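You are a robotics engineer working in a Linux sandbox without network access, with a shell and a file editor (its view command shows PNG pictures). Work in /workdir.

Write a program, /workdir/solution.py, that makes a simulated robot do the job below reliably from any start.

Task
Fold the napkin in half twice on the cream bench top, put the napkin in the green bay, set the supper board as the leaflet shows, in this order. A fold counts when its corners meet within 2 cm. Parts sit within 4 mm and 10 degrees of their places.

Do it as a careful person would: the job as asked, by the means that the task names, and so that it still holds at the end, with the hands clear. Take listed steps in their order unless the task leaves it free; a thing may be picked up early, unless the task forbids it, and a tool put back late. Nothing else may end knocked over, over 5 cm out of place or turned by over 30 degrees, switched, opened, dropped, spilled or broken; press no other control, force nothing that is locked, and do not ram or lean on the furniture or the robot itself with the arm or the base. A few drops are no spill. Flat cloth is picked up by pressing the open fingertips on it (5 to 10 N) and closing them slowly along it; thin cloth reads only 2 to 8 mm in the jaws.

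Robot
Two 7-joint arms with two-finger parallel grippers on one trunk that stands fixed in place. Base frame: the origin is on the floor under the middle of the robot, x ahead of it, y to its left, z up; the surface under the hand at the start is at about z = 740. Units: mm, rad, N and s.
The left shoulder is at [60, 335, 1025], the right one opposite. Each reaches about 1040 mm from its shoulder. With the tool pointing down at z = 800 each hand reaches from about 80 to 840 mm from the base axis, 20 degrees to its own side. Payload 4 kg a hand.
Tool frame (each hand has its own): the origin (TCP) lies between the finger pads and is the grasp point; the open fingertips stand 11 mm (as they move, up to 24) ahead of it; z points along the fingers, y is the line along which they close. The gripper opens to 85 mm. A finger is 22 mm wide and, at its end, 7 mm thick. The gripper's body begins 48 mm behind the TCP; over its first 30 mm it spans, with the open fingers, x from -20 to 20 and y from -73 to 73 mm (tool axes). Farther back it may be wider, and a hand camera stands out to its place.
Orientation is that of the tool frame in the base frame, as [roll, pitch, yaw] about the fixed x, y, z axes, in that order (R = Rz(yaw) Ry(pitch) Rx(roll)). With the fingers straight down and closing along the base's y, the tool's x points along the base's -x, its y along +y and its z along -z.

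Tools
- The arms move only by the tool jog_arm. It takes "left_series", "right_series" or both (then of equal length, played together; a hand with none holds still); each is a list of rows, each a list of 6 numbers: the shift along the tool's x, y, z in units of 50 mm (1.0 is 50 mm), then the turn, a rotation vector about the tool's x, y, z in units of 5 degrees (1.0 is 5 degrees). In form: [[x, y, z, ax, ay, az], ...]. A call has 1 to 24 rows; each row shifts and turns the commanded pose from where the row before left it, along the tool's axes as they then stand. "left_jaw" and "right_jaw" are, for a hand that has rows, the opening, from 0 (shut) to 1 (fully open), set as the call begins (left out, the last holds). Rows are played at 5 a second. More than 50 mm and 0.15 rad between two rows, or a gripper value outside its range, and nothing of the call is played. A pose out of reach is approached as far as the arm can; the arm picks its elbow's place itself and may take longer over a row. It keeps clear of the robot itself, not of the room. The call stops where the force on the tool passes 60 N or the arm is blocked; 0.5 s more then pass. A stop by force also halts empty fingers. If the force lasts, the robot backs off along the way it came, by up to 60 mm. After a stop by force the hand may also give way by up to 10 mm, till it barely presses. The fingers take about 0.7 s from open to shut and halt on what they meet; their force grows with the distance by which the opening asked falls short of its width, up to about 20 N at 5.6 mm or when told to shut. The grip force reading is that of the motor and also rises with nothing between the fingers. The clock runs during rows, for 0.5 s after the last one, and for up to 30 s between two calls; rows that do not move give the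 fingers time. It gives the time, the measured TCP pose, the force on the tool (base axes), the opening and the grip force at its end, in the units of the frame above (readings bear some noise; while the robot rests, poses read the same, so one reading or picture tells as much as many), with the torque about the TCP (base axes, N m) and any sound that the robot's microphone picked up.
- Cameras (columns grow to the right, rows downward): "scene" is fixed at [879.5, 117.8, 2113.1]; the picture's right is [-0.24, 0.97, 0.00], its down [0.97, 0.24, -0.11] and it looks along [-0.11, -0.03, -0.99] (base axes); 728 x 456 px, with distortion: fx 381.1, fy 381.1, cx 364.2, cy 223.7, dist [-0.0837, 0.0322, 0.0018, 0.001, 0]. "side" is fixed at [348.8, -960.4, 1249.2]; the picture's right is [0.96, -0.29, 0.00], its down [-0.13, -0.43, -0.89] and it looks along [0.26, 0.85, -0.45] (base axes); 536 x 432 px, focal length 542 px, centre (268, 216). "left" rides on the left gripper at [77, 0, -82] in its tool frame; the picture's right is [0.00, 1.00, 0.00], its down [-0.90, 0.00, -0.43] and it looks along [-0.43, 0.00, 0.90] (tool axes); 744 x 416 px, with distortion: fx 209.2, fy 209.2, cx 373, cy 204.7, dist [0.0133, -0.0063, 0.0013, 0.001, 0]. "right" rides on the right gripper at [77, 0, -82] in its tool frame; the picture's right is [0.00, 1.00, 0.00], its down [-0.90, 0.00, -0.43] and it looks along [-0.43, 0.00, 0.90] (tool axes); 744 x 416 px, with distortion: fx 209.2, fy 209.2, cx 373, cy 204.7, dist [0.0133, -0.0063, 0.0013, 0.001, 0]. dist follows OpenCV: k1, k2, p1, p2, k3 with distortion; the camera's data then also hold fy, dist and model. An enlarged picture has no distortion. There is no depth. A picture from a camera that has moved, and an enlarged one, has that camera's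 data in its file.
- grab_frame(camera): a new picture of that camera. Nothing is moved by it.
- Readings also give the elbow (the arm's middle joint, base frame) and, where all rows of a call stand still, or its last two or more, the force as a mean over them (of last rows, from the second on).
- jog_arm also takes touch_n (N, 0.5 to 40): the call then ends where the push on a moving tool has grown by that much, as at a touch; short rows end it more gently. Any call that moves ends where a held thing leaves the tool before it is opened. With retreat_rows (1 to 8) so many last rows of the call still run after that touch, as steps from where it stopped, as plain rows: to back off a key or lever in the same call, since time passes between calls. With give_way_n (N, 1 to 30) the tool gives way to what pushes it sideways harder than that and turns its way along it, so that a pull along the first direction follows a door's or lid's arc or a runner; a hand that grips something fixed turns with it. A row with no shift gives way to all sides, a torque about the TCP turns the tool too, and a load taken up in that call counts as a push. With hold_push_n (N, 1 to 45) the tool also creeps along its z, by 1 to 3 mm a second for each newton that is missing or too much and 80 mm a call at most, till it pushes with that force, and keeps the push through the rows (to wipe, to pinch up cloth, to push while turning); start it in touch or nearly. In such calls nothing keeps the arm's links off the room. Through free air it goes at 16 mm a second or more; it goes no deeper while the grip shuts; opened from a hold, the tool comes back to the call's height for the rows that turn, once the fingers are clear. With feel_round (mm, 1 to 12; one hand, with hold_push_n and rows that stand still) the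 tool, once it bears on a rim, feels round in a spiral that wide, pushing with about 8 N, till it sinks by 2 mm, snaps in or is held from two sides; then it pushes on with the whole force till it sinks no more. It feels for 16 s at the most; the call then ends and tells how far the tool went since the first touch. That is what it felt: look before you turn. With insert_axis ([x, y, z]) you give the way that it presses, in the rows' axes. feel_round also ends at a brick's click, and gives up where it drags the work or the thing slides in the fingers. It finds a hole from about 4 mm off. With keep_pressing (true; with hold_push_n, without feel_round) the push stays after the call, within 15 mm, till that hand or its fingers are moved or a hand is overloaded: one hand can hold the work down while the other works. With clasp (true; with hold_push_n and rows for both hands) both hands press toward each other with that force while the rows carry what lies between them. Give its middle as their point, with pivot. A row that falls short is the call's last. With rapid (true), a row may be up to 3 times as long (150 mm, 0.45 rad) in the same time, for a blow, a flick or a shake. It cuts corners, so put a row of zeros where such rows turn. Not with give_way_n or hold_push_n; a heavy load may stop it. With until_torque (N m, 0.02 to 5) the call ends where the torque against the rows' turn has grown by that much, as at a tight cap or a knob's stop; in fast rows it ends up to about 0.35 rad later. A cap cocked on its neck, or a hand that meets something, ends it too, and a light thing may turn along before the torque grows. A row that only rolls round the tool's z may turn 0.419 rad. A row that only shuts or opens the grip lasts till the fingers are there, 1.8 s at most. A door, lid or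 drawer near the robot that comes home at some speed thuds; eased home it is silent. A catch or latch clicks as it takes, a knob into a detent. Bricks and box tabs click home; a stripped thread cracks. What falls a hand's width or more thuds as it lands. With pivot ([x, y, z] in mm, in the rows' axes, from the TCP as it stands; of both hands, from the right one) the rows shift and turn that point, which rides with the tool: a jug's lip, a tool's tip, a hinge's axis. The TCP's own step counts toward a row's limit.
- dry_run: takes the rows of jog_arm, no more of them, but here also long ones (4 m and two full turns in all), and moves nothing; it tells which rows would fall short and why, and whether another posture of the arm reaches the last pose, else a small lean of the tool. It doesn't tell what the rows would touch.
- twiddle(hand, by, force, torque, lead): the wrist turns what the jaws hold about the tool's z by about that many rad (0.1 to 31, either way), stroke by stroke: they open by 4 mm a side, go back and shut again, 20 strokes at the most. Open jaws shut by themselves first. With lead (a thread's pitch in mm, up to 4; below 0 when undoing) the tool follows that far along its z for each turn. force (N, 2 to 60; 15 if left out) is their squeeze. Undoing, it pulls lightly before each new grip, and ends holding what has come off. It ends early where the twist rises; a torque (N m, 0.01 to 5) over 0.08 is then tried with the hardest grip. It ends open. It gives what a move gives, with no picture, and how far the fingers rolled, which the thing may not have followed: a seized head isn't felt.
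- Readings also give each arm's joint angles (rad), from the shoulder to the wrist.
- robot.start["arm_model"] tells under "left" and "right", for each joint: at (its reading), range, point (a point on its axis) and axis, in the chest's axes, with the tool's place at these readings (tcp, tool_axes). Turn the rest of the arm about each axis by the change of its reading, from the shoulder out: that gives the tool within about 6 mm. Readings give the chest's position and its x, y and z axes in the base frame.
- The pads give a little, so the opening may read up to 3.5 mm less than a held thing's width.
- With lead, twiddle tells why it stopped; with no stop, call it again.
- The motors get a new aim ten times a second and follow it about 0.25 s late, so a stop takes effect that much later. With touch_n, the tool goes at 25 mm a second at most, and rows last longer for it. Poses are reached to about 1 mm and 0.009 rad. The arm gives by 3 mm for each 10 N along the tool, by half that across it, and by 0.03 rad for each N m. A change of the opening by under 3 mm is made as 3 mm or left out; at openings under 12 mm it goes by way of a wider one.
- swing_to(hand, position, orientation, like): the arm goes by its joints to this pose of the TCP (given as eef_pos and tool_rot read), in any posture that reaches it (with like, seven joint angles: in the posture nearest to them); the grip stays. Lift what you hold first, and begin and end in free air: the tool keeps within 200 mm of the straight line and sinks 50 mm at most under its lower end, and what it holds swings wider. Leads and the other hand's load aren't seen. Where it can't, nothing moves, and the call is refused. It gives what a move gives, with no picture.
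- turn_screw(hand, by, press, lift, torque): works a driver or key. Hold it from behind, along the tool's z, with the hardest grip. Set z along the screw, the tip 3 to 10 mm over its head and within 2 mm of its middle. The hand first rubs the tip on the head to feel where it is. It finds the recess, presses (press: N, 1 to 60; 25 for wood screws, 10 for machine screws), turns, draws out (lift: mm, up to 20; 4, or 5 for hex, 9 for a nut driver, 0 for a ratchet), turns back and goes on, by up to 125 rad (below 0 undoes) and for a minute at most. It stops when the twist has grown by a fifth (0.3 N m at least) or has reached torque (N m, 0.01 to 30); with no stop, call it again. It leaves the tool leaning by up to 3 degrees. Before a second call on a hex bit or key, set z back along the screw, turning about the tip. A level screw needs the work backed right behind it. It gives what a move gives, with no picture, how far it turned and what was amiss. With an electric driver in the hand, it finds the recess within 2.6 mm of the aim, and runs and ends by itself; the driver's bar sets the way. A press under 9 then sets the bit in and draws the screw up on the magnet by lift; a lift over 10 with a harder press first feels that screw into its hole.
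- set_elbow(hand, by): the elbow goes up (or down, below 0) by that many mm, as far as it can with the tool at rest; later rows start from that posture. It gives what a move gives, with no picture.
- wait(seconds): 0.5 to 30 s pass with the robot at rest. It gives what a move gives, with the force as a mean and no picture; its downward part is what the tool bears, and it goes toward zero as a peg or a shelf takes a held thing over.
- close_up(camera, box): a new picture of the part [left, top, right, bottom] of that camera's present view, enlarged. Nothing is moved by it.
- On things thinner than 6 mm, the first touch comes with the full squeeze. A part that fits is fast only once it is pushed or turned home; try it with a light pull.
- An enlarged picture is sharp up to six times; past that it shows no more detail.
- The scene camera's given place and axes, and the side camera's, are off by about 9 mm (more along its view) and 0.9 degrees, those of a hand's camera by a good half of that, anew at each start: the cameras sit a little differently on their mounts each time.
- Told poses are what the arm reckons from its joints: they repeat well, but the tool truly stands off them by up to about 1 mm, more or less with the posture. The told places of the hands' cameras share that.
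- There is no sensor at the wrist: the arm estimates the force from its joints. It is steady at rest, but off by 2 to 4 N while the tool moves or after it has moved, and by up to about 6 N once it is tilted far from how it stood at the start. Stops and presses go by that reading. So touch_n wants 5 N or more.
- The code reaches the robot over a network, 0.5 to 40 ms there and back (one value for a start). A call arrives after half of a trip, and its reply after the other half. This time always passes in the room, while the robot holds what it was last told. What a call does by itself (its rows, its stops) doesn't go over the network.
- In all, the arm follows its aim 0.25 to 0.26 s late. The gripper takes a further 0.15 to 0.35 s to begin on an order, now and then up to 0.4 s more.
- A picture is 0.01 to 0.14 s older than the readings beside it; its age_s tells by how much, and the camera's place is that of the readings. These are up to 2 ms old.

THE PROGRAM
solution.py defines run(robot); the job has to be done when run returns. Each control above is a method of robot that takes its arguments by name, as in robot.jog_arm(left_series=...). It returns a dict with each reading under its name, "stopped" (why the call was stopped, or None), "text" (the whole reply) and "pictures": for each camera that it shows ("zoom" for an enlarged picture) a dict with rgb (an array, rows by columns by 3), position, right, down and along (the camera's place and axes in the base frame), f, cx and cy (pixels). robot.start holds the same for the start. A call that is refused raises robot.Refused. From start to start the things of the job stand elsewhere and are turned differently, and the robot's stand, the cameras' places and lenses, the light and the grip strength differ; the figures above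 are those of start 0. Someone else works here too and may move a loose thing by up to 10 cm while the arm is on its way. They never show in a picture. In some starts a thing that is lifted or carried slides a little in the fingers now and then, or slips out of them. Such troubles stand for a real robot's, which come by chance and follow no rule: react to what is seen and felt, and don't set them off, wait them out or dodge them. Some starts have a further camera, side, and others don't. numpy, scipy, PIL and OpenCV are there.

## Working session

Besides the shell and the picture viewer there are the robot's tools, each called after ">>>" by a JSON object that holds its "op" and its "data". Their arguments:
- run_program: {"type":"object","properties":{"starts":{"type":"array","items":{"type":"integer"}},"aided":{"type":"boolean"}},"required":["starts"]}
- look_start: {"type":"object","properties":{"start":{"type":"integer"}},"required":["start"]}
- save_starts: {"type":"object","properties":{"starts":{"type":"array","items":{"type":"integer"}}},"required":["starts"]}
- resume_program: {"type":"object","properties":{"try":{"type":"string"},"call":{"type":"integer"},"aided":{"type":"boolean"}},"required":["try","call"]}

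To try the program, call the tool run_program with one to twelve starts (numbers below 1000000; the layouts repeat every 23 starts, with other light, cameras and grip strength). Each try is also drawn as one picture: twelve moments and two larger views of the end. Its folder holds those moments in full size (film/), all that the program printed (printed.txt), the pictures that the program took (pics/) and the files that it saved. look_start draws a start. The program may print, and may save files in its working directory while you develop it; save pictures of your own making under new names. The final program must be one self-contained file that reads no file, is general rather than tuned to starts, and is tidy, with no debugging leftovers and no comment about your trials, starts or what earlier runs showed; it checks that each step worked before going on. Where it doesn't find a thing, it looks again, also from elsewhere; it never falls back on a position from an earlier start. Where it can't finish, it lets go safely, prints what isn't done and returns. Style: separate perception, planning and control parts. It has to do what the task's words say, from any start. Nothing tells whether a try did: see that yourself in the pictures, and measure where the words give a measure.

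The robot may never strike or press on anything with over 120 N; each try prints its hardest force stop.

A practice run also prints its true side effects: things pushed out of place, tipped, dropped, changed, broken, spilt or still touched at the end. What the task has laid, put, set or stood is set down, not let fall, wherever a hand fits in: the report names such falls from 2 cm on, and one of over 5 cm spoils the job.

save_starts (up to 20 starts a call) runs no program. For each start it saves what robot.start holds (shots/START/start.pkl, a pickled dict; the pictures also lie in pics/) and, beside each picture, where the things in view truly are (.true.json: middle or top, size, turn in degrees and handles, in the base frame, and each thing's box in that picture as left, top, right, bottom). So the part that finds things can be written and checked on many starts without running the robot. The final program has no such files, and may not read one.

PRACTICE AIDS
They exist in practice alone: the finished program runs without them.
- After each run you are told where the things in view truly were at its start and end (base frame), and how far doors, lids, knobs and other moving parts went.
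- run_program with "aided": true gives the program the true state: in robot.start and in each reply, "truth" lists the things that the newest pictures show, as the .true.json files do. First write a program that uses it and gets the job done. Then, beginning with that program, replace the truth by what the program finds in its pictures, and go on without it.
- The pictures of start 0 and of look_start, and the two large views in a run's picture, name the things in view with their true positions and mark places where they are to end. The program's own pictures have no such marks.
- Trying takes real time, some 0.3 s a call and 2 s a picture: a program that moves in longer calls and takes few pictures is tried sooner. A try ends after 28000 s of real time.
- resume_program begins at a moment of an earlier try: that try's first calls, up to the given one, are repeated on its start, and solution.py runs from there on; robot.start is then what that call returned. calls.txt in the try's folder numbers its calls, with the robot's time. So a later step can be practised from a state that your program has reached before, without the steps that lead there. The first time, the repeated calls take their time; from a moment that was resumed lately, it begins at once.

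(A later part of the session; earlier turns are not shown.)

View /workdir/v/m0.png

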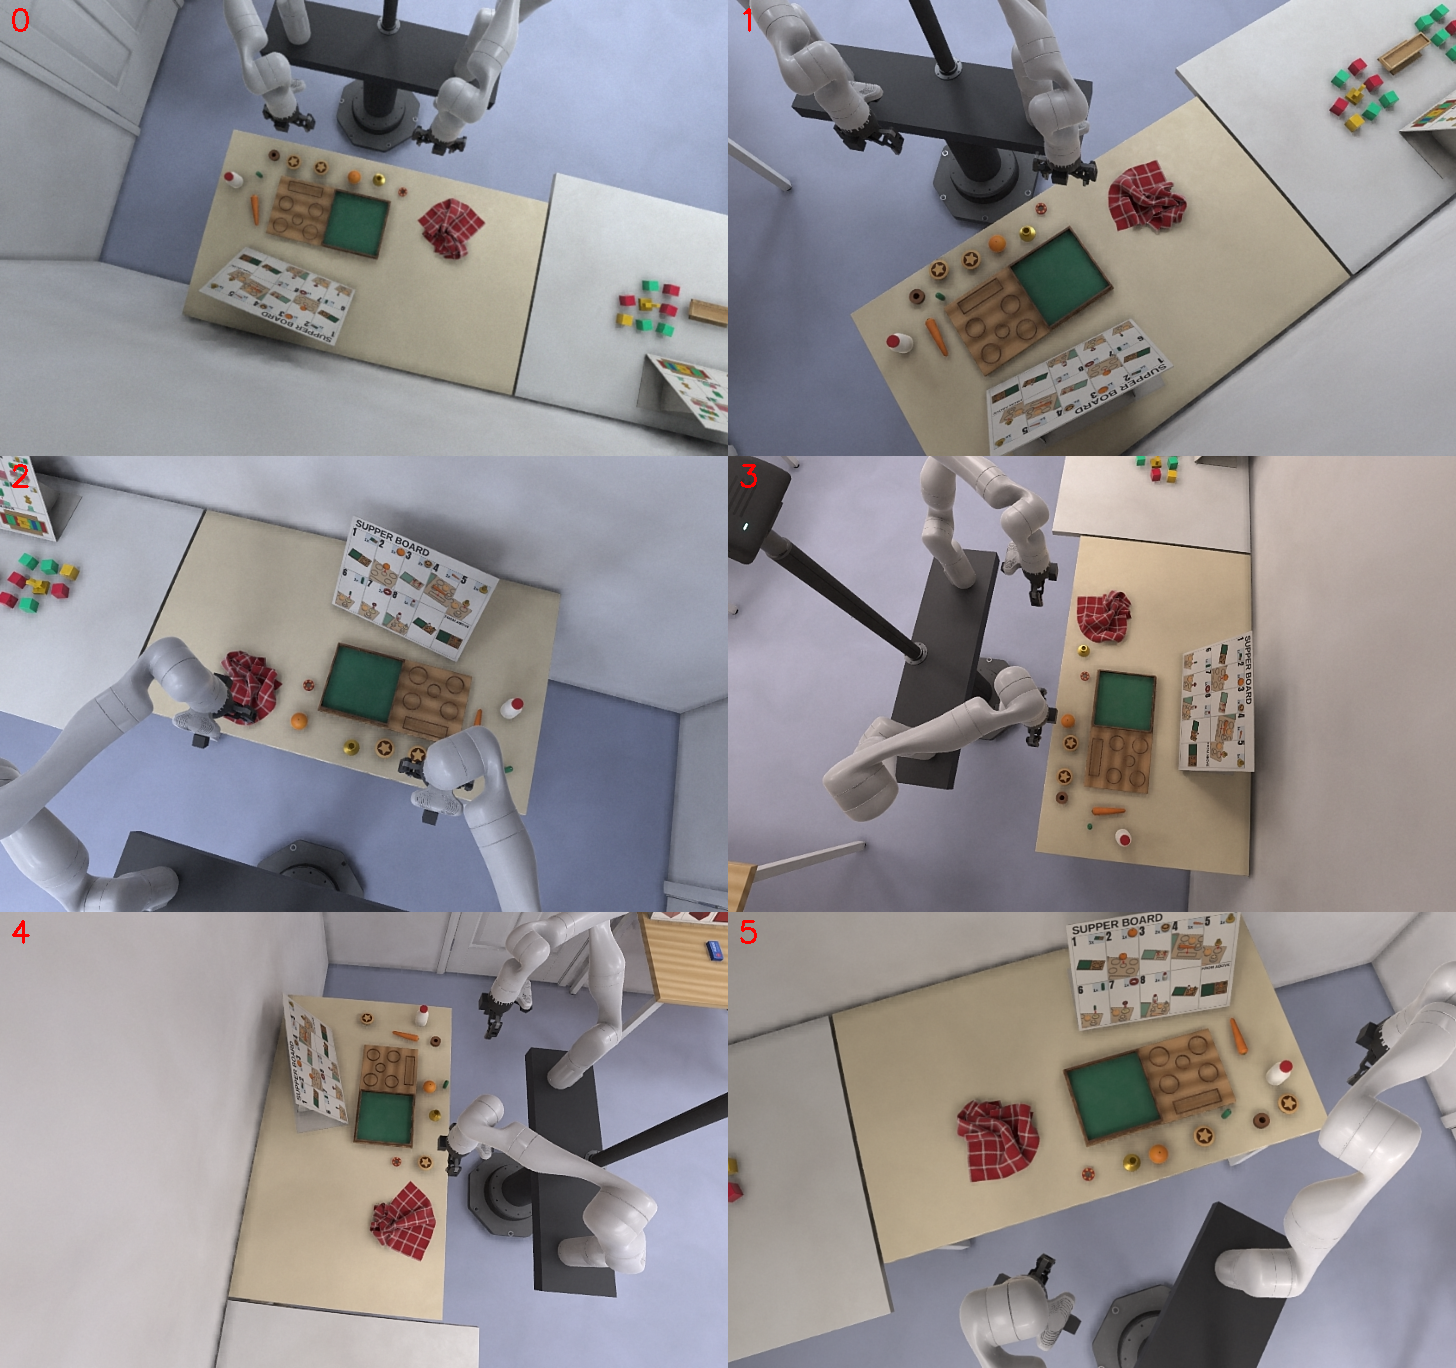

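View /workdir/v/m1.png

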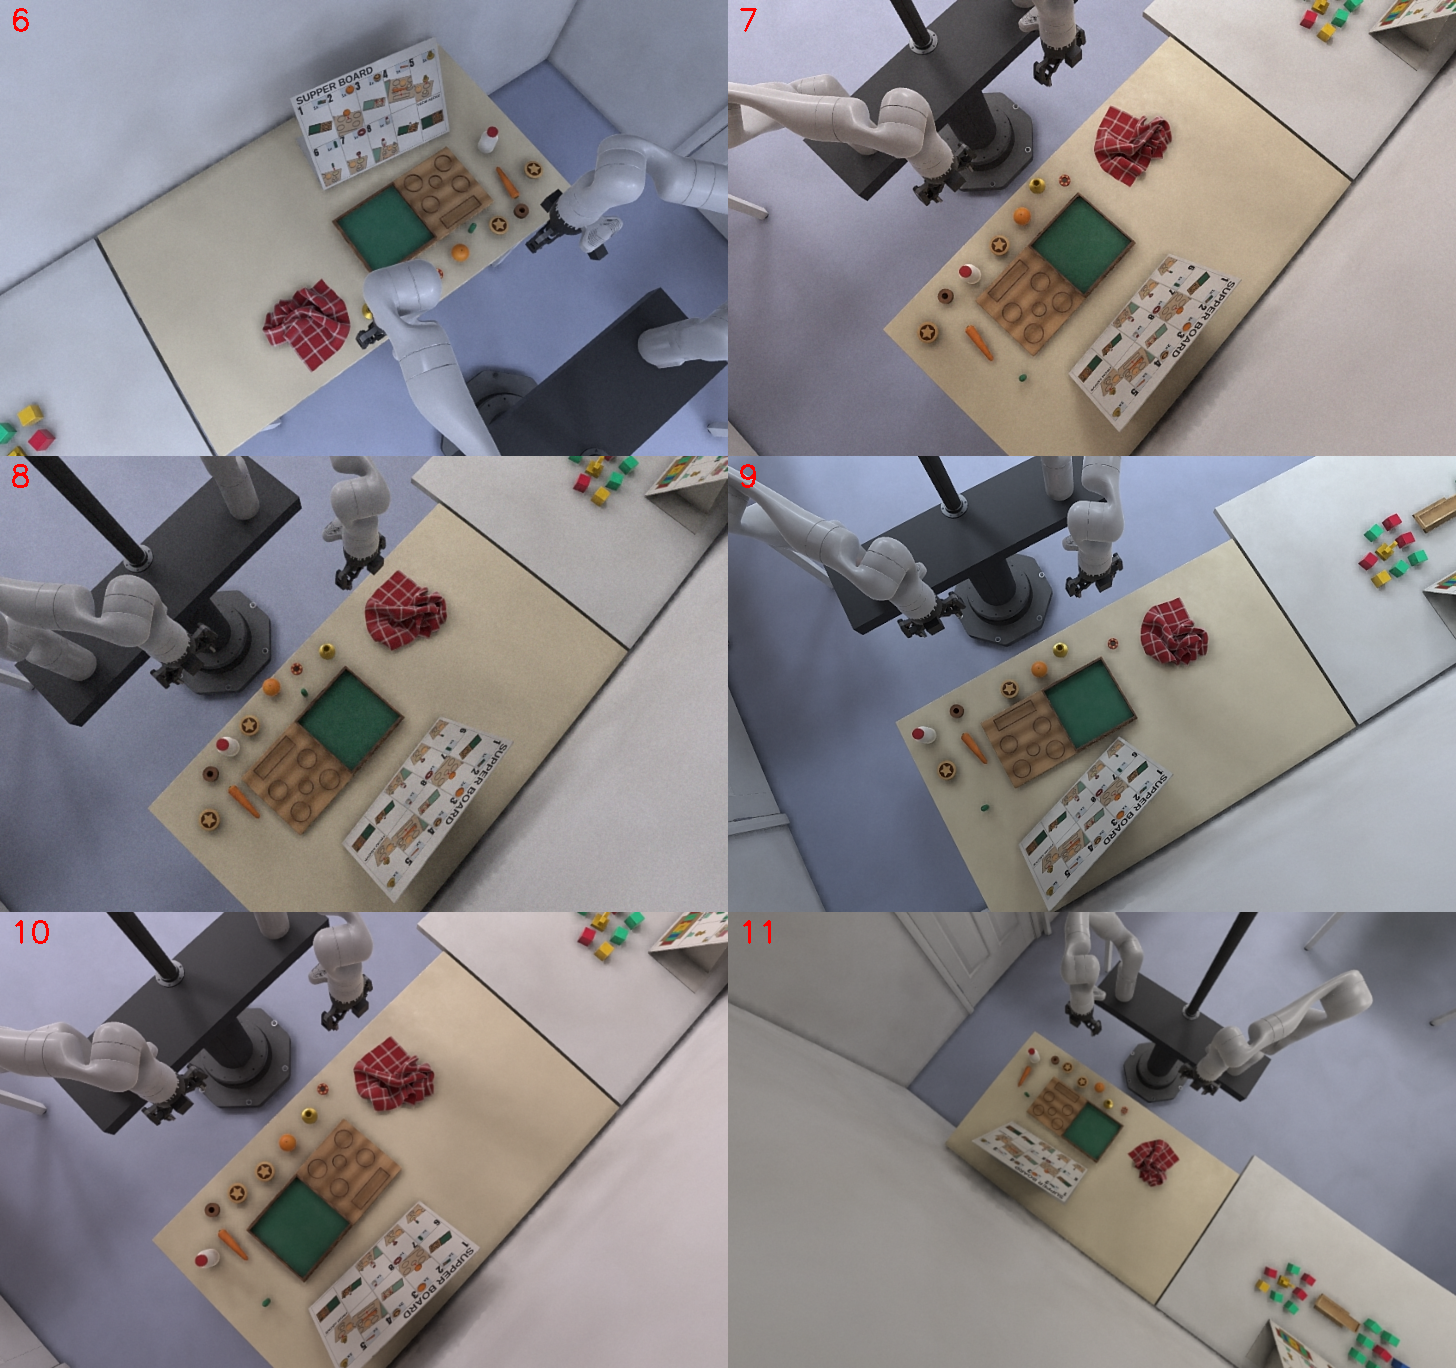

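```bash
cd /workdir; cat > tru.py <<'E'
import json,glob,pickle,sys
def things(s):
    d={}
    out=[]
    for f in sorted(glob.glob(f'shots/{s}/pics/*.true.json')):
        for t in json.load(open(f))['things']:
            k=(t['name'],tuple(t.get('centre',t.get('top'))))
            if k not in d: d[k]=t
    return list(d.values())
if __name__=='__main__':
  for s in range(30):
    st=pickle.load(open(f'shots/{s}/start.pkl','rb'))
    T=things(s)
    print(s,list(st['pictures']),st['left_eef_pos'],st['right_eef_pos'],st['chest position'],[round(x) for x in st['pictures']['scene']['position']])
    print('   ','; '.join(f"{t['name']} {[int(x) for x in t.get('centre',t.get('top'))]}"+(f" y{int(t['yaw'])}" if t['name'] in('supper board','carrot','cream bench top') else '')+(f" open{t['lies_open']}" if t['name']=='napkin' else '')  for t in sorted(T,key=lambda t:t['name'])))
E
python3 tru.py
```

```text
0 ['scene', 'right', 'left', 'side'] [485.6, 243.4, 1032.0] [512.3, -182.0, 1007.8] [-0.0, -0.2, 1024.9] [880, 118, 2113]
    candle [641, -319, 766]; candle holder [556, 103, 757]; candle rest [555, -290, 748]; candle ring [579, 197, 744]; carrot [768, -303, 749] y20; clementine [570, 15, 760]; cream bench top [840, 130, 740] y-90; green bay [730, 60, 752]; milk bottle [681, -400, 786]; mince pie [563, -109, 751]; mince pie [565, -211, 751]; napkin [689, 391, 754] open0.35; supper board [730, -40, 753] y-90
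1 ['scene', 'right', 'left', 'side'] [356.7, 478.4, 997.2] [375.1, 34.0, 1043.2] [-0.1, -0.0, 1024.9] [810, 618, 2079]
    candle [658, 185, 766]; candle holder [438, 373, 757]; candle rest [668, 117, 748]; candle ring [358, 395, 744]; carrot [764, 202, 749] y40; clementine [485, 300, 760]; cream bench top [573, 615, 740] y-45; green bay [545, 488, 752]; milk bottle [797, 117, 786]; mince pie [543, 239, 751]; mince pie [587, 159, 751]; napkin [280, 704, 754] open0.36; supper board [615, 417, 753] y-45
2 ['scene', 'right', 'left', 'side'] [501.9, 207.5, 1050.6] [480.6, -254.5, 1077.4] [0.1, -0.1, 1024.8] [362, -140, 2048]
    candle [594, -491, 766]; candle holder [545, -58, 757]; candle rest [555, -390, 748]; candle ring [688, 112, 744]; carrot [694, -386, 749] y-1; clementine [576, 104, 760]; cream bench top [840, 30, 740] y-90; green bay [730, -40, 752]; milk bottle [766, -468, 786]; mince pie [565, -148, 751]; mince pie [569, -241, 751]; napkin [653, 288, 755] open0.32; supper board [730, -140, 753] y-90
3 ['scene', 'right', 'left', 'side'] [438.6, 138.6, 1076.0] [488.9, -237.5, 1057.5] [0.1, 0.1, 1024.8] [634, -391, 2059]
    candle [657, -518, 766]; candle holder [565, 82, 757]; candle rest [555, -440, 748]; candle ring [580, -13, 744]; carrot [715, -464, 749] y7; clementine [542, -185, 760]; cream bench top [840, -20, 740] y-90; green bay [730, -90, 752]; milk bottle [767, -539, 786]; mince pie [561, -258, 751]; mince pie [555, -371, 751]; napkin [642, 238, 754] open0.36; supper board [730, -190, 753] y-90
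4 ['scene', 'right', 'left', 'side'] [534.4, 97.3, 979.7] [441.1, -317.1, 1059.7] [-0.2, -0.1, 1024.8] [759, 421, 2036]
    candle [512, -244, 766]; candle holder [546, -121, 757]; candle rest [555, -440, 748]; candle ring [676, 72, 744]; carrot [679, -455, 749] y-15; clementine [573, -230, 760]; cream bench top [840, -20, 740] y-90; green bay [730, -90, 752]; milk bottle [618, -532, 786]; mince pie [575, 68, 751]; mince pie [839, -514, 751]; napkin [659, 286, 753] open0.4; supper board [730, -190, 753] y-90
5 ['scene', 'right', 'left', 'side'] [451.5, -88.2, 1087.6] [69.0, -805.5, 1045.0] [0.1, -0.0, 1024.7] [394, -194, 2058]
    candle [243, -671, 766]; candle holder [401, -449, 757]; candle rest [152, -704, 748]; candle ring [484, -370, 744]; carrot [304, -891, 749] y-49; clementine [351, -497, 760]; cream bench top [651, -608, 740] y-135; green bay [523, -580, 752]; milk bottle [167, -833, 786]; mince pie [269, -593, 751]; mince pie [109, -776, 751]; napkin [753, -354, 755] open0.36
6 ['scene', 'right', 'left', 'side'] [484.8, 246.0, 1070.0] [440.3, -134.1, 1075.3] [0.1, 0.1, 1024.9] [386, 383, 2041]
    candle [594, -136, 766]; candle holder [575, 221, 757]; candle rest [555, -290, 748]; candle ring [549, 19, 744]; carrot [648, -315, 749] y-11; clementine [559, -67, 760]; cream bench top [840, 130, 740] y-90; green bay [730, 60, 752]; milk bottle [773, -344, 786]; mince pie [558, -204, 751]; mince pie [630, -401, 751]; napkin [654, 384, 755] open0.34; supper board [730, -40, 753] y-90
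7 ['scene', 'right', 'left', 'side'] [449.3, 97.8, 1044.2] [473.8, -267.3, 1070.3] [0.2, -0.1, 1024.7] [893, -305, 2089]
    candle [855, -500, 766]; candle holder [524, -99, 757]; candle rest [555, -490, 748]; candle ring [570, -35, 744]; carrot [712, -516, 749] y-10; clementine [558, -193, 760]; cream bench top [840, -70, 740] y-90; green bay [730, -140, 752]; milk bottle [568, -401, 786]; mince pie [568, -293, 751]; mince pie [590, -588, 751]; napkin [649, 192, 755] open0.37; supper board [730, -240, 753] y-90
8 ['scene', 'right', 'left', 'side'] [543.7, 318.7, 987.3] [449.7, -96.1, 1081.8] [-0.1, -0.0, 1024.9] [884, -61, 2098]
    candle [595, 33, 766]; candle holder [557, 162, 757]; candle rest [555, -290, 748]; candle ring [528, 69, 744]; carrot [674, -282, 749] y-3; clementine [516, -15, 760]; cream bench top [840, 130, 740] y-90; green bay [730, 60, 752]; milk bottle [545, -205, 786]; mince pie [545, -128, 751]; mince pie [637, -373, 751]; napkin [660, 403, 755] open0.37; supper board [730, -40, 753] y-90
9 ['scene', 'right', 'left', 'side'] [503.4, 204.5, 1011.3] [427.8, -168.0, 1072.8] [0.0, -0.1, 1024.8] [885, -21, 2104]
    candle [843, -342, 766]; candle holder [544, 67, 757]; candle rest [555, -290, 748]; candle ring [605, 215, 744]; carrot [681, -294, 749] y10; clementine [568, -17, 760]; cream bench top [840, 130, 740] y-90; green bay [730, 60, 752]; milk bottle [576, -398, 786]; mince pie [576, -121, 751]; mince pie [695, -391, 751]; napkin [692, 393, 757] open0.32; supper board [730, -40, 753] y-90
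10 ['scene', 'right', 'left', 'side'] [500.1, 212.2, 989.4] [414.5, -198.9, 1081.3] [-0.1, -0.1, 1024.8] [848, -101, 2110]
    candle [839, -455, 766]; candle holder [562, -15, 757]; candle rest [555, -390, 748]; candle ring [534, 66, 744]; carrot [667, -416, 749] y-1; clementine [575, -113, 760]; cream bench top [840, 30, 740] y-90; green bay [762, -252, 752]; milk bottle [644, -483, 786]; mince pie [586, -213, 751]; mince pie [574, -307, 751]; napkin [674, 239, 755] open0.35
11 ['scene', 'right', 'left', 'side'] [420.3, 186.9, 1082.5] [474.3, -266.0, 1083.4] [-0.0, -0.0, 1025.1] [908, 102, 2108]
    candle [772, -388, 766]; candle holder [582, -57, 757]; candle rest [555, -390, 748]; candle ring [560, 22, 744]; carrot [710, -460, 749] y9; clementine [544, -134, 760]; cream bench top [840, 30, 740] y-90; green bay [730, -40, 752]; milk bottle [604, -476, 786]; mince pie [569, -215, 751]; mince pie [552, -315, 751]; napkin [694, 276, 755] open0.33; supper board [730, -140, 753] y-90
12 ['scene', 'right', 'left', 'side'] [518.6, 161.3, 1040.1] [426.6, -171.2, 1058.7] [-0.0, -0.1, 1024.7] [412, -184, 2058]
    candle [800, -379, 766]; candle holder [542, -38, 757]; candle rest [555, -390, 748]; candle ring [537, 49, 744]; carrot [656, -388, 749] y1; clementine [566, -192, 760]; cream bench top [840, 30, 740] y-90; green bay [730, -40, 752]; milk bottle [887, -368, 786]; mince pie [614, -462, 751]; mince pie [557, -276, 751]; napkin [661, 313, 756] open0.32; supper board [730, -140, 753] y-90
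13 ['scene', 'right', 'left', 'side'] [453.9, 72.7, 1032.4] [485.0, -245.7, 1051.4] [-0.2, 0.2, 1024.8] [633, 134, 2107]
    candle [574, -266, 766]; candle holder [526, -106, 757]; candle rest [555, -440, 748]; candle ring [516, 31, 744]; carrot [649, -446, 749] y-3; clementine [568, -190, 760]; cream bench top [840, -20, 740] y-90; green bay [730, -90, 752]; milk bottle [762, -494, 786]; mince pie [555, -358, 751]; mince pie [650, -544, 751]; napkin [662, 179, 755] open0.36; supper board [730, -190, 753] y-90
14 ['scene', 'right', 'left', 'side'] [513.1, 179.2, 991.2] [296.5, -582.0, 1072.0] [-0.0, -0.2, 1024.8] [335, -2, 2061]
    candle [859, -392, 766]; candle holder [554, -31, 757]; candle ring [519, 95, 744]; carrot [756, -383, 749] y-1; clementine [560, -184, 760]; cream bench top [840, 30, 740] y-90; green bay [730, -40, 752]; milk bottle [871, -485, 786]; mince pie [750, -488, 751]; mince pie [547, -307, 751]; napkin [694, 251, 756] open0.36
15 ['scene', 'right', 'left', 'side'] [455.6, 296.4, 1036.5] [520.5, -157.1, 1005.9] [0.1, -0.0, 1024.9] [928, -315, 2021]
    candle [511, -29, 766]; candle holder [581, 87, 757]; candle rest [555, -290, 748]; candle ring [562, 232, 744]; carrot [727, -264, 749] y0; clementine [540, -89, 760]; cream bench top [840, 130, 740] y-90; green bay [739, -119, 752]; milk bottle [865, -383, 786]; mince pie [696, -371, 751]; mince pie [575, -176, 751]; napkin [678, 380, 755] open0.35; supper board [748, -19, 753] y85
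16 ['scene', 'right', 'left', 'side'] [432.3, 157.2, 1054.4] [491.9, -231.3, 986.3] [0.0, 0.2, 1024.9] [959, -332, 2044]
    candle [573, -398, 766]; candle holder [572, 5, 757]; candle rest [597, -418, 748]; candle ring [577, 83, 744]; carrot [697, -406, 749] y31; clementine [555, -91, 760]; cream bench top [840, 30, 740] y-90; green bay [730, -40, 752]; milk bottle [809, -423, 786]; mince pie [566, -188, 751]; mince pie [564, -297, 751]; napkin [653, 305, 755] open0.34; supper board [730, -140, 753] y-90
17 ['scene', 'right', 'left', 'side'] [513.0, 178.5, 1023.1] [356.4, -698.4, 999.0] [0.1, 0.0, 1024.9] [623, -221, 2138]
    candle [552, -322, 766]; candle holder [565, -53, 757]; candle rest [555, -440, 748]; candle ring [542, -196, 744]; carrot [662, -458, 749] y9; clementine [572, 39, 760]; cream bench top [840, -20, 740] y-90; green bay [730, -90, 752]; milk bottle [884, -475, 786]; mince pie [616, -540, 751]; mince pie [782, -507, 751]; napkin [644, 260, 755] open0.33
18 ['scene', 'right', 'left', 'side'] [452.9, 77.9, 1054.1] [560.5, -326.3, 996.9] [-0.0, -0.2, 1024.7] [889, -419, 2060]
    candle [610, -549, 766]; candle holder [545, -153, 757]; candle rest [555, -490, 748]; candle ring [545, 40, 744]; carrot [656, -494, 749] y1; clementine [553, -233, 760]; cream bench top [840, -70, 740] y-90; green bay [730, -140, 752]; milk bottle [878, -549, 786]; mince pie [537, -352, 751]; mince pie [782, -513, 751]; napkin [682, 228, 756] open0.33; supper board [730, -240, 753] y-90
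19 ['scene', 'right', 'left', 'side'] [453.0, -74.7, 1087.1] [69.1, -805.0, 1022.4] [0.2, 0.0, 1024.8] [308, -88, 2025]
    candle [335, -950, 766]; candle holder [387, -404, 757]; candle rest [117, -668, 748]; candle ring [519, -333, 744]; carrot [244, -808, 749] y-32; clementine [302, -497, 760]; cream bench top [615, -573, 740] y-135; green bay [488, -544, 752]; milk bottle [234, -914, 786]; mince pie [97, -780, 751]; mince pie [205, -598, 751]; napkin [673, -253, 755] open0.33
20 ['scene', 'right', 'left', 'side'] [387.2, 529.0, 1016.3] [374.6, 34.6, 1071.3] [0.0, -0.0, 1024.7] [219, 226, 2044]
    candle [716, 117, 766]; candle holder [394, 418, 757]; candle rest [633, 152, 748]; candle ring [382, 347, 744]; carrot [766, 202, 749] y48; clementine [457, 303, 760]; cream bench top [538, 650, 740] y-45; green bay [509, 523, 752]; milk bottle [853, 280, 786]; mince pie [801, 138, 751]; mince pie [539, 239, 751]; napkin [271, 755, 755] open0.34; supper board [580, 452, 753] y-45
21 ['scene', 'right', 'left', 'side'] [446.1, 110.4, 1050.9] [324.5, -725.4, 993.0] [-0.0, -0.1, 1024.5] [305, -243, 2059]
    candle [887, -391, 766]; candle holder [547, -152, 757]; candle rest [555, -490, 748]; candle ring [546, -76, 744]; carrot [679, -498, 749] y-3; clementine [540, -244, 760]; cream bench top [840, -70, 740] y-90; green bay [730, -140, 752]; milk bottle [652, -563, 786]; mince pie [570, -354, 751]; mince pie [782, -590, 751]; napkin [695, 137, 754] open0.34
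22 ['scene', 'right', 'left', 'side'] [445.7, 113.2, 1054.4] [481.8, -250.8, 993.3] [-0.0, -0.2, 1024.8] [846, 44, 2117]
    candle [886, -457, 766]; candle holder [546, 18, 757]; candle rest [555, -390, 748]; candle ring [577, 118, 744]; carrot [708, -403, 749] y-2; clementine [564, -260, 760]; cream bench top [840, 30, 740] y-90; green bay [730, -40, 752]; milk bottle [807, -398, 786]; mince pie [555, -170, 751]; mince pie [547, -462, 751]; napkin [679, 279, 755] open0.32; supper board [730, -140, 753] y-90
23 ['scene', 'right', 'left', 'side'] [496.0, 222.2, 1047.8] [519.2, -157.7, 998.4] [-0.2, 0.0, 1024.8] [747, 316, 2107]
    candle [641, -319, 766]; candle holder [556, 103, 757]; candle rest [555, -290, 748]; candle ring [579, 197, 744]; carrot [768, -303, 749] y20; clementine [570, 15, 760]; cream bench top [840, 130, 740] y-90; green bay [730, 60, 752]; milk bottle [681, -400, 786]; mince pie [563, -109, 751]; mince pie [565, -211, 751]; napkin [689, 391, 754] open0.35; supper board [730, -40, 753] y-90
24 ['scene', 'right', 'left', 'side'] [431.1, 525.5, 1087.5] [519.5, -449.8, 991.6] [0.1, 0.0, 1024.7] [98, 160, 2165]
    candle [658, 185, 766]; candle holder [438, 373, 757]; candle ring [358, 395, 744]; carrot [764, 202, 749] y40; clementine [485, 300, 760]; cream bench top [573, 615, 740] y-45; green bay [545, 488, 752]; milk bottle [797, 117, 786]; mince pie [543, 239, 751]; mince pie [587, 159, 751]; napkin [280, 704, 754] open0.36; supper board [615, 417, 753] y-45
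25 ['scene', 'right', 'left', 'side'] [481.9, 251.3, 1039.2] [483.9, -247.7, 1069.8] [0.3, 0.2, 1024.9] [932, -84, 2100]
    candle [594, -491, 766]; candle holder [545, -58, 757]; candle rest [555, -390, 748]; candle ring [688, 112, 744]; carrot [694, -386, 749] y-1; clementine [576, 104, 760]; cream bench top [840, 30, 740] y-90; green bay [730, -40, 752]; milk bottle [766, -468, 786]; mince pie [565, -148, 751]; mince pie [569, -241, 751]; napkin [653, 288, 755] open0.32; supper board [730, -140, 753] y-90
26 ['scene', 'right', 'left', 'side'] [453.7, 78.1, 1048.1] [471.6, -272.0, 1057.1] [0.1, -0.0, 1024.6] [490, -4, 2097]
    candle [657, -518, 766]; candle holder [565, 82, 757]; candle rest [555, -440, 748]; candle ring [580, -13, 744]; carrot [715, -464, 749] y7; clementine [542, -185, 760]; cream bench top [840, -20, 740] y-90; green bay [730, -90, 752]; milk bottle [767, -539, 786]; mince pie [561, -258, 751]; mince pie [555, -371, 751]; napkin [642, 238, 754] open0.36; supper board [730, -190, 753] y-90
27 ['scene', 'right', 'left', 'side'] [431.9, 157.8, 1067.9] [480.3, -254.6, 1072.7] [0.1, 0.1, 1024.9] [682, -304, 2084]
    candle [512, -244, 766]; candle holder [546, -121, 757]; candle rest [555, -440, 748]; candle ring [676, 72, 744]; carrot [679, -455, 749] y-15; clementine [573, -230, 760]; cream bench top [840, -20, 740] y-90; green bay [730, -90, 752]; milk bottle [618, -532, 786]; mince pie [575, 68, 751]; mince pie [839, -514, 751]; napkin [659, 286, 753] open0.4; supper board [730, -190, 753] y-90
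28 ['scene', 'right', 'left', 'side'] [450.6, -90.7, 1049.6] [166.7, -662.6, 1072.4] [-0.1, 0.0, 1024.8] [474, -127, 2046]
    candle [243, -671, 766]; candle holder [401, -449, 757]; candle rest [152, -704, 748]; candle ring [484, -370, 744]; carrot [304, -891, 749] y-49; clementine [351, -497, 760]; cream bench top [651, -608, 740] y-135; green bay [523, -580, 752]; milk bottle [167, -833, 786]; mince pie [269, -593, 751]; mince pie [109, -776, 751]; napkin [753, -354, 755] open0.36; supper board [453, -651, 753] y-135
29 ['scene', 'right', 'left', 'side'] [482.9, 249.3, 1007.8] [517.9, -164.7, 1024.3] [0.1, 0.1, 1024.6] [840, 109, 2117]
    candle [594, -136, 766]; candle holder [575, 221, 757]; candle rest [555, -290, 748]; candle ring [549, 19, 744]; carrot [648, -315, 749] y-11; clementine [559, -67, 760]; cream bench top [840, 130, 740] y-90; green bay [730, 60, 752]; milk bottle [773, -344, 786]; mince pie [558, -204, 751]; mince pie [630, -401, 751]; napkin [654, 384, 755] open0.34; supper board [730, -40, 753] y-90
```

```bash
cd /workdir; cat > solution.py <<'E'
import numpy as np, time
from scipy.spatial.transform import Rotation as Rot
def run(robot):
    s=robot.start
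    print([m for m in dir(robot) if not m.startswith('_')])
    print(s.keys()); print(s['truth'])
    T={t['name']:t for t in s['truth']} if isinstance(s['truth'],list) else s['truth']
    p=np.array([900,-60,900.])
    R=Rot.from_euler('xyz',[np.pi,0,np.pi]).as_matrix()
    R=Rot.from_rotvec([0,-0.75,0]).as_matrix()@R
    r=robot.swing_to(hand='right',position=[780,-40,1000],orientation=list(Rot.from_matrix(R).as_euler('xyz')))
    print(r['text'])
    r=robot.grab_frame(camera='right'); print(r['text']); print(r['pictures'].keys())
    r=robot.close_up(camera='right',box=[200,0,550,250]); print(r['text'])
    print({k:(v.shape if k=='rgb' else v) for k,v in r['pictures']['zoom'].items()})
    r=robot.close_up(camera='scene',box=[190,230,370,360]); print(r['text'])
    print({k:(v.shape if k=='rgb' else v) for k,v in r['pictures']['zoom'].items()})
    r=robot.close_up(camera='scene',box=[400,180,500,280]); print(r['text'])
    print({k:(v.shape if k=='rgb' else v) for k,v in r['pictures']['zoom'].items()})
    r=robot.close_up(camera='side',box=[380,60,536,260]); print(r['text'])
    r=robot.jog_arm(right_series=[[0,0,-0.5,0,0,0]]); print(r['text']); print(r.keys(), r['pictures'].keys())
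E
```

```text
(no output)
```

>>> {"op": "run_program", "data": {"starts": [0], "aided": true}}

```text
start 0: the program ran to its end; ended at 3 s after 7 calls; force stops 0; side effects: none; picture: runs/003_start0/film.png
truly, at the start (base frame, mm): napkin middle [689.0, 391.0, 754.0], its own corners [[719.0, 417.0, 740.0], [767.0, 352.0, 741.0], [667.0, 270.0, 744.0], [620.0, 516.0, 741.0]], 35% lying open; cream bench top top [840.0, 130.0, 740.0], turned -90.0 degrees; green bay top [730.0, 60.0, 752.0], turned -90.0 degrees; milk bottle middle [681.0, -400.0, 786.0], turned -165.0 degrees; candle holder middle [556.0, 103.0, 757.0], turned 154.0 degrees; clementine middle [570.0, 15.0, 760.0], turned -110.0 degrees; mince pie middle [563.0, -109.0, 751.0], turned -1.0 degrees; mince pie middle [565.0, -211.0, 751.0], turned -168.0 degrees; candle middle [641.0, -319.0, 766.0], turned 61.0 degrees; candle ring middle [579.0, 197.0, 744.0], turned -71.0 degrees; carrot middle [768.0, -303.0, 749.0], turned 20.0 degrees; candle rest middle [555.0, -290.0, 748.0], turned -90.0 degrees; supper board middle [730.0, -40.0, 753.0], turned -90.0 degrees
truly, at the end (base frame, mm): napkin middle [689.0, 391.0, 754.0], its own corners [[719.0, 417.0, 740.0], [767.0, 352.0, 741.0], [667.0, 270.0, 744.0], [620.0, 516.0, 741.0]], 35% lying open; cream bench top top [840.0, 130.0, 740.0], turned -90.0 degrees; green bay top [730.0, 60.0, 752.0], turned -90.0 degrees; milk bottle middle [681.0, -400.0, 786.0], turned -165.0 degrees; candle holder middle [556.0, 103.0, 757.0], turned 154.0 degrees; clementine middle [570.0, 15.0, 760.0], turned -110.0 degrees; mince pie middle [563.0, -109.0, 751.0], turned -1.0 degrees; mince pie middle [565.0,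 -211.0, 751.0], turned -168.0 degrees; candle middle [641.0, -319.0, 766.0], turned 61.0 degrees; candle ring middle [579.0, 197.0, 744.0], turned -71.0 degrees; carrot middle [768.0, -303.0, 749.0], turned 20.0 degrees; supper board middle [730.0, -40.0, 753.0], turned -90.0 degrees; leaflet middle [1025.0, -108.0, 873.0], turned -98.0 degrees; candle rest middle [555.0, -290.0, 748.0], turned -90.0 degrees
 -1.6]
right_wrist_torque: [0.05, -0.5, 0.01]
right_width: 85.1
right_grasp_force: 0.2
right_joint angles: [0.346, 0.792, -0.36, 1.131, 0.937, 0.764, 2.077]
right_elbow: [342.0, -234.0, 1322.0]
chest position: [-0.0, -0.2, 1024.9]
chest axes: [[1.0, 0.0001, 0.0], [-0.0001, 1.0, 0.0], [0.0, 0.0, 1.0]]
taken
dict_keys(['right'])
1.67 times; it has an f, cx and cy of its own
{'position': array([ 667.9,  -39.3, 1007.3]), 'right': array([ 2.3e-03,  1.0e+00, -5.0e-04]), 'down': array([ 3.738e-01, -4.000e-04,  9.275e-01]), 'along': array([ 0.9275, -0.0023, -0.3738]), 'f': 348.5, 'cx': 369.6, 'cy': 341.4, 'age_s': 0.121, 'rgb': (417, 744, 3)}
3.40 times; it has an f, cx and cy of its own
{'position': array([ 879.5,  117.8, 2113.1]), 'right': array([-0.2368,  0.9716,  0.    ]), 'down': array([ 0.9658,  0.2354, -0.1083]), 'along': array([-0.1052, -0.0256, -0.9941]), 'f': 1296.1, 'cx': 658.1, 'cy': -21.3, 'age_s': 0.113, 'rgb': (453, 728, 3)}
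4.48 times; it has an f, cx and cy of its own
{'position': array([ 879.5,  117.8, 2113.1]), 'right': array([-0.2368,  0.9716,  0.    ]), 'down': array([ 0.9658,  0.2354, -0.1083]), 'along': array([-0.1052, -0.0256, -0.9941]), 'f': 1708.9, 'cx': -24.1, 'cy': 198.7, 'age_s': 0.133, 'rgb': (453, 728, 3)}
2.16 times; it has an f, cx and cy of its own
time: 3.4
left_eef_pos: [485.6, 243.4, 1032.0]
left_tool_rot: [3.142, -0.002, 3.141]
left_ft_force: [-0.9, 0.4, 0.4]
left_wrist_torque: [-0.2, -0.24, 0.19]
left_width: 85.1
left_grasp_force: 0.0
left_joint angles: [-0.084, 0.347, -0.398, 1.51, 0.136, 1.312, 2.815]
left_elbow: [200.0, 348.0, 1421.1]
right_eef_pos: [763.1, -39.5, 1018.4]
right_tool_rot: [3.14, 0.747, 3.14]
right_ft_force: [0.3, 0.2, -1.1]
right_wrist_torque: [0.2, -0.24, 0.03]
right_width: 85.1
right_grasp_force: 0.0
right_joint angles: [0.349, 0.742, -0.367, 1.171, 0.93, 0.778, 2.068]
right_elbow: [327.2, -239.0, 1337.2]
right joints allow a turn about the tool's z of: [6.283, -1.047]
chest position: [-0.0, -0.2, 1024.9]
chest axes: [[1.0, 0.0, 0.0], [0.0, 1.0, 0.0], [0.0, 0.0, 1.0]]
dict_keys(['stopped', 'text', 'time', 'left_eef_pos', 'left_tool_rot', 'left_ft_force', 'left_wrist_torque', 'left_width', 'left_grasp_force', 'left_joint angles', 'left_elbow', 'right_eef_pos', 'right_tool_rot', 'right_ft_force', 'right_wrist_torque', 'right_width', 'right_grasp_force', 'right_joint angles', 'right_elbow', "right joints allow a turn about the tool's z of", 'chest position', 'chest axes', 'truth', 'pictures']) dict_keys([])
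```

```bash
cd /workdir; ls runs/003_start0 runs/003_start0/*/; head -c 1500 runs/003_start0/printed.txt; cat runs/003_start0/calls.txt
```

```text
runs/003_start0:
calls.txt
film
film.png
pics
printed.txt
solution.py

runs/003_start0/film/:
00_0s.png
01_0s.png
02_0s.png
03_0s.png
04_0s.png
05_0s.png
06_3s.png
07_3s.png
08_3s.png
09_3s.png
10_3s.png
11_3s.png

runs/003_start0/pics/:
000_left.json
000_left.png
000_right.json
000_right.png
000_scene.json
000_scene.png
000_side.json
000_side.png
002_right.json
002_right.png
003_zoom.json
003_zoom.png
004_zoom.json
004_zoom.png
005_zoom.json
005_zoom.png
006_zoom.json
006_zoom.png
['Refused', 'start']
dict_keys(['stopped', 'text', 'time', 'left_eef_pos', 'left_tool_rot', 'left_ft_force', 'left_wrist_torque', 'left_width', 'left_grasp_force', 'left_joint angles', 'left_elbow', 'right_eef_pos', 'right_tool_rot', 'right_ft_force', 'right_wrist_torque', 'right_width', 'right_grasp_force', 'right_joint angles', 'right_elbow', 'chest position', 'chest axes', 'truth', 'pictures', 'arm_model'])
[{'name': 'napkin', 'centre': [689.0, 391.0, 754.0], 'corners': [[620.0, 516.0, 741.0], [560.0, 374.0, 747.0], [667.0, 270.0, 744.0], [774.0, 428.0, 754.0]], 'top_z': 787.0, 'own_corners': [[719.0, 417.0, 740.0], [767.0, 352.0, 741.0], [667.0, 270.0, 744.0], [620.0, 516.0, 741.0]], 'lies_open': 0.35}, {'name': 'cream bench top', 'top': [840.0, 130.0, 740.0], 'size': [1190.0, 690.0], 'yaw': -90.0}, {'name': 'green bay', 'top': [730.0, 60.0, 752.0], 'size': [194.0, 194.0], 'yaw': -90.0}, {'name': 'milk bottle', 'centre': [681.0, -400.0, 786.0], 'size': [47.0, 47.0, 92.0], 'yaw': -165.0, 'tilt': 0, 'foot_top_z': [740.0, 832.0]}, {'name': 'candle holder', 'centre': [556.0, 103.0, 757.0], 'size': [45.0, 45.0, 34.0], 'yaw': 154.0, 'tilt': 0, 'foot_top_z':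 [740.0, 774.0]}, {'name': 'clementine', 'centre': [570.0, 15.0, 760.0], 'size': [49.0, 49.0, 40.0], 'yaw': -110.0, 'tilt': 0, 'foot_top_z': [740.0, 780.0]}, {'name': 'mince pie', 'centre': [563.0, -109.0, 751.0], 'size': [55.0, 55.0, 23.0], 'yaw': -1.0, 'tilt': 0, 'foot_top_z': [740.0, 763.0]}, {'name': 'mince pie', 'centre'1 2.5 s swing_to
2 2.5 s grab_frame
3 2.5 s close_up
4 2.5 s close_up
5 2.5 s close_up
6 2.6 s close_up
7 3.4 s jog_arm
```

View /workdir/runs/003_start0/pics/003_zoom.png

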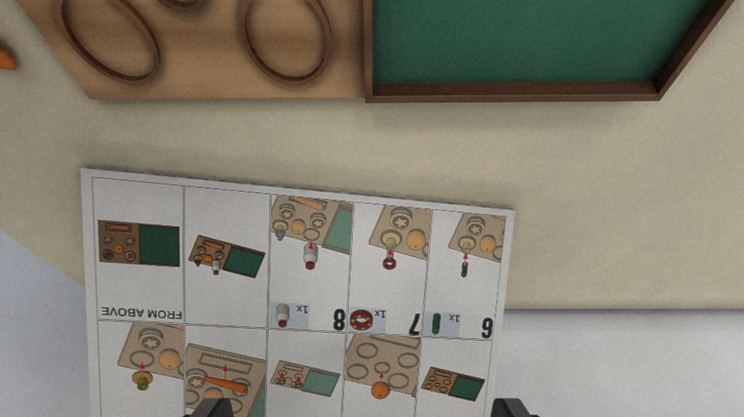

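View /workdir/runs/003_start0/pics/004_zoom.png

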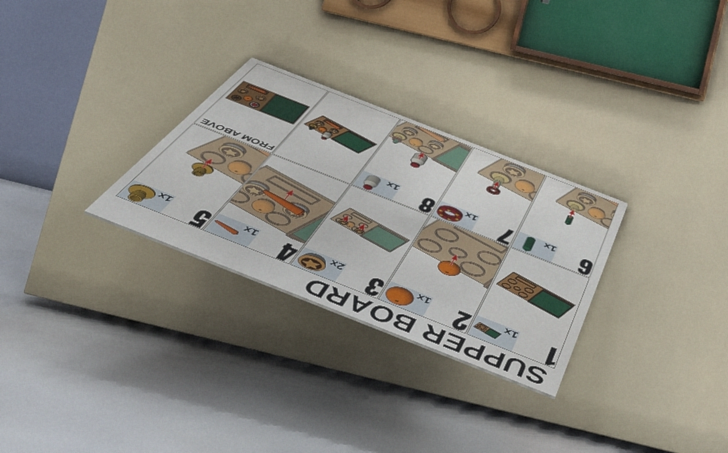

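View /workdir/runs/003_start0/pics/005_zoom.png

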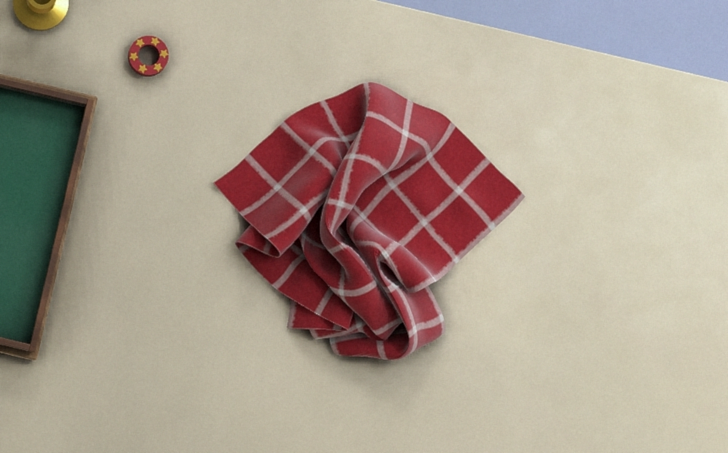

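```bash
cd /workdir; cat > solution.py <<'E'
import numpy as np, time, cv2
from scipy.spatial.transform import Rotation as Rot
def proj(pic,P):
    d=np.array(P)-pic['position']
    z=d@pic['along']; return np.array([pic['cx']+pic['f']*(d@pic['right'])/z, pic['cy']+pic['f']*(d@pic['down'])/z])
def run(robot):
    s=robot.start
    T={t['name']:t for t in s['truth']}
    b=T['cream bench top']; yaw=np.radians(b['yaw']+90)
    Rz=Rot.from_rotvec([0,0,yaw]).as_matrix()
    c=np.array(b['top'])
    W=lambda p: c+Rz@np.array(p)
    R0=Rot.from_euler('xyz',[np.pi,0,np.pi]).as_matrix()
    R=Rz@Rot.from_rotvec([0,-1.0,0]).as_matrix()@R0
    r=robot.swing_to(hand='right',position=list(W([40,-220,290])),orientation=list(Rot.from_matrix(R).as_euler('xyz')))
    r=robot.jog_arm(right_series=[[0,0,0,0,0,0]],right_jaw=1)
    r=robot.grab_frame(camera='right'); 
    T={t['name']:t for t in r['truth']}
    print(T.get('leaflet'))
    for box in ([200,0,400,112],[370,0,570,112],[200,90,400,202],[370,90,570,202]):
        r=robot.close_up(camera='right',box=box)
E
```

```text
(no output)
```

>>> {"op": "run_program", "data": {"starts": [0,10], "aided": true}}

```text
start 0: the program ran to its end; ended at 4 s after 7 calls; force stops 0; side effects: none; picture: runs/004_start0/film.png
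truly, at the start (base frame, mm): napkin middle [689.0, 391.0, 754.0], its own corners [[719.0, 417.0, 740.0], [767.0, 352.0, 741.0], [667.0, 270.0, 744.0], [620.0, 516.0, 741.0]], 35% lying open; cream bench top top [840.0, 130.0, 740.0], turned -90.0 degrees; green bay top [730.0, 60.0, 752.0], turned -90.0 degrees; milk bottle middle [681.0, -400.0, 786.0], turned -165.0 degrees; candle holder middle [556.0, 103.0, 757.0], turned 154.0 degrees; clementine middle [570.0, 15.0, 760.0], turned -110.0 degrees; mince pie middle [563.0, -109.0, 751.0], turned -1.0 degrees; mince pie middle [565.0, -211.0, 751.0], turned -168.0 degrees; candle middle [641.0, -319.0, 766.0], turned 61.0 degrees; candle ring middle [579.0, 197.0, 744.0], turned -71.0 degrees; carrot middle [768.0, -303.0, 749.0], turned 20.0 degrees; candle rest middle [555.0, -290.0, 748.0], turned -90.0 degrees; supper board middle [730.0, -40.0, 753.0], turned -90.0 degrees
truly, at the end (base frame, mm): napkin middle [689.0, 391.0, 754.0], its own corners [[719.0, 417.0, 740.0], [767.0, 352.0, 741.0], [667.0, 270.0, 744.0], [620.0, 516.0, 741.0]], 35% lying open; cream bench top top [840.0, 130.0, 740.0], turned -90.0 degrees; green bay top [730.0, 60.0, 752.0], turned -90.0 degrees; milk bottle middle [681.0, -400.0, 786.0], turned -165.0 degrees; candle holder middle [556.0, 103.0, 757.0], turned 154.0 degrees; clementine middle [570.0, 15.0, 760.0], turned -110.0 degrees; mince pie middle [563.0, -109.0, 751.0], turned -1.0 degrees; mince pie middle [565.0, -211.0, 751.0], turned -168.0 degrees; candle middle [641.0, -319.0, 766.0], turned 61.0 degrees; candle ring middle [579.0, 197.0, 744.0], turned -71.0 degrees; carrot middle [768.0, -303.0, 749.0], turned 20.0 degrees; leaflet middle [1025.0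, -108.0, 873.0], turned -98.0 degrees; supper board middle [730.0, -40.0, 753.0], turned -90.0 degrees
{'name': 'leaflet', 'centre': [1025.0, -108.0, 873.0], 'size': [420.0, 193.0, 265.0], 'yaw': -98.0, 'tilt': 0, 'foot_top_z': [740.0, 1005.0]}

start 10: the program ran to its end; ended at 5 s after 7 calls; force stops 0; side effects: none; picture: runs/004_start10/film.png
truly, at the start (base frame, mm): napkin middle [674.0, 239.0, 755.0], its own corners [[711.0, 274.0, 741.0], [757.0, 208.0, 752.0], [683.0, 139.0, 741.0], [564.0, 319.0, 741.0]], 35% lying open; cream bench top top [840.0, 30.0, 740.0], turned -90.0 degrees; green bay top [762.0, -252.0, 752.0], turned 93.0 degrees; milk bottle middle [644.0, -483.0, 786.0], turned -134.0 degrees; candle holder middle [562.0, -15.0, 757.0], turned -120.0 degrees; clementine middle [575.0, -113.0, 760.0], turned -84.0 degrees; mince pie middle [586.0, -213.0, 751.0], turned -72.0 degrees; mince pie middle [574.0, -307.0, 751.0], turned -66.0 degrees; candle middle [839.0, -455.0, 766.0], turned 6.0 degrees; candle ring middle [534.0, 66.0, 744.0], turned 114.0 degrees; carrot middle [667.0, -416.0, 749.0], turned -1.0 degrees; candle rest middle [555.0, -390.0, 748.0], turned -90.0 degrees
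truly, at the end (base frame, mm): napkin middle [674.0, 239.0, 755.0], its own corners [[711.0, 274.0, 741.0], [757.0, 208.0, 752.0], [683.0, 139.0, 741.0], [564.0, 319.0, 741.0]], 35% lying open; cream bench top top [840.0, 30.0, 740.0], turned -90.0 degrees; green bay top [762.0, -252.0, 752.0], turned 93.0 degrees; milk bottle middle [644.0, -483.0, 786.0], turned -134.0 degrees; candle holder middle [562.0, -15.0, 757.0], turned -120.0 degrees; clementine middle [575.0, -113.0, 760.0], turned -84.0 degrees; mince pie middle [586.0, -213.0, 751.0], turned -72.0 degrees; mince pie middle [574.0, -307.0, 751.0], turned -66.0 degrees; candle middle [839.0, -455.0, 766.0], turned 6.0 degrees; candle ring middle [534.0, 66.0, 744.0], turned 114.0 degrees; carrot middle [667.0, -416.0, 749.0], turned -1.0 degrees; leaflet middle [1036.0, -187.0, 873.0], turned -92.0 degrees; supper board middle [756.0, -152.0, 753.0], turned 93.0 degrees
{'name': 'leaflet', 'centre': [1036.0, -187.0, 873.0], 'size': [420.0, 193.0, 265.0], 'yaw': -92.0, 'tilt': 0, 'foot_top_z': [740.0, 1005.0]}
```

```bash
cd /workdir; ls runs/004_start0/pics; python3 -c "
import cv2, numpy as np
for s in (0,10):
    ims=[cv2.imread(f'runs/004_start{s}/pics/00{i}_zoom.png') for i in (4,5,6,7)]
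    print([i.shape for i in ims])
    h=min(i.shape[0] for i in ims); ims=[i[:h] for i in ims]
    m=np.vstack([np.hstack(ims[:2]),np.hstack(ims[2:])])[::-1,::-1]
    cv2.imwrite(f'v/l{s}.png',m)
"
```

```text
000_left.json
000_left.png
000_right.json
000_right.png
000_scene.json
000_scene.png
000_side.json
000_side.png
003_right.json
003_right.png
004_zoom.json
004_zoom.png
005_zoom.json
005_zoom.png
006_zoom.json
006_zoom.png
007_zoom.json
007_zoom.png
[(417, 744, 3), (417, 744, 3), (417, 744, 3), (417, 744, 3)]
[(417, 744, 3), (417, 744, 3), (417, 744, 3), (417, 744, 3)]
```

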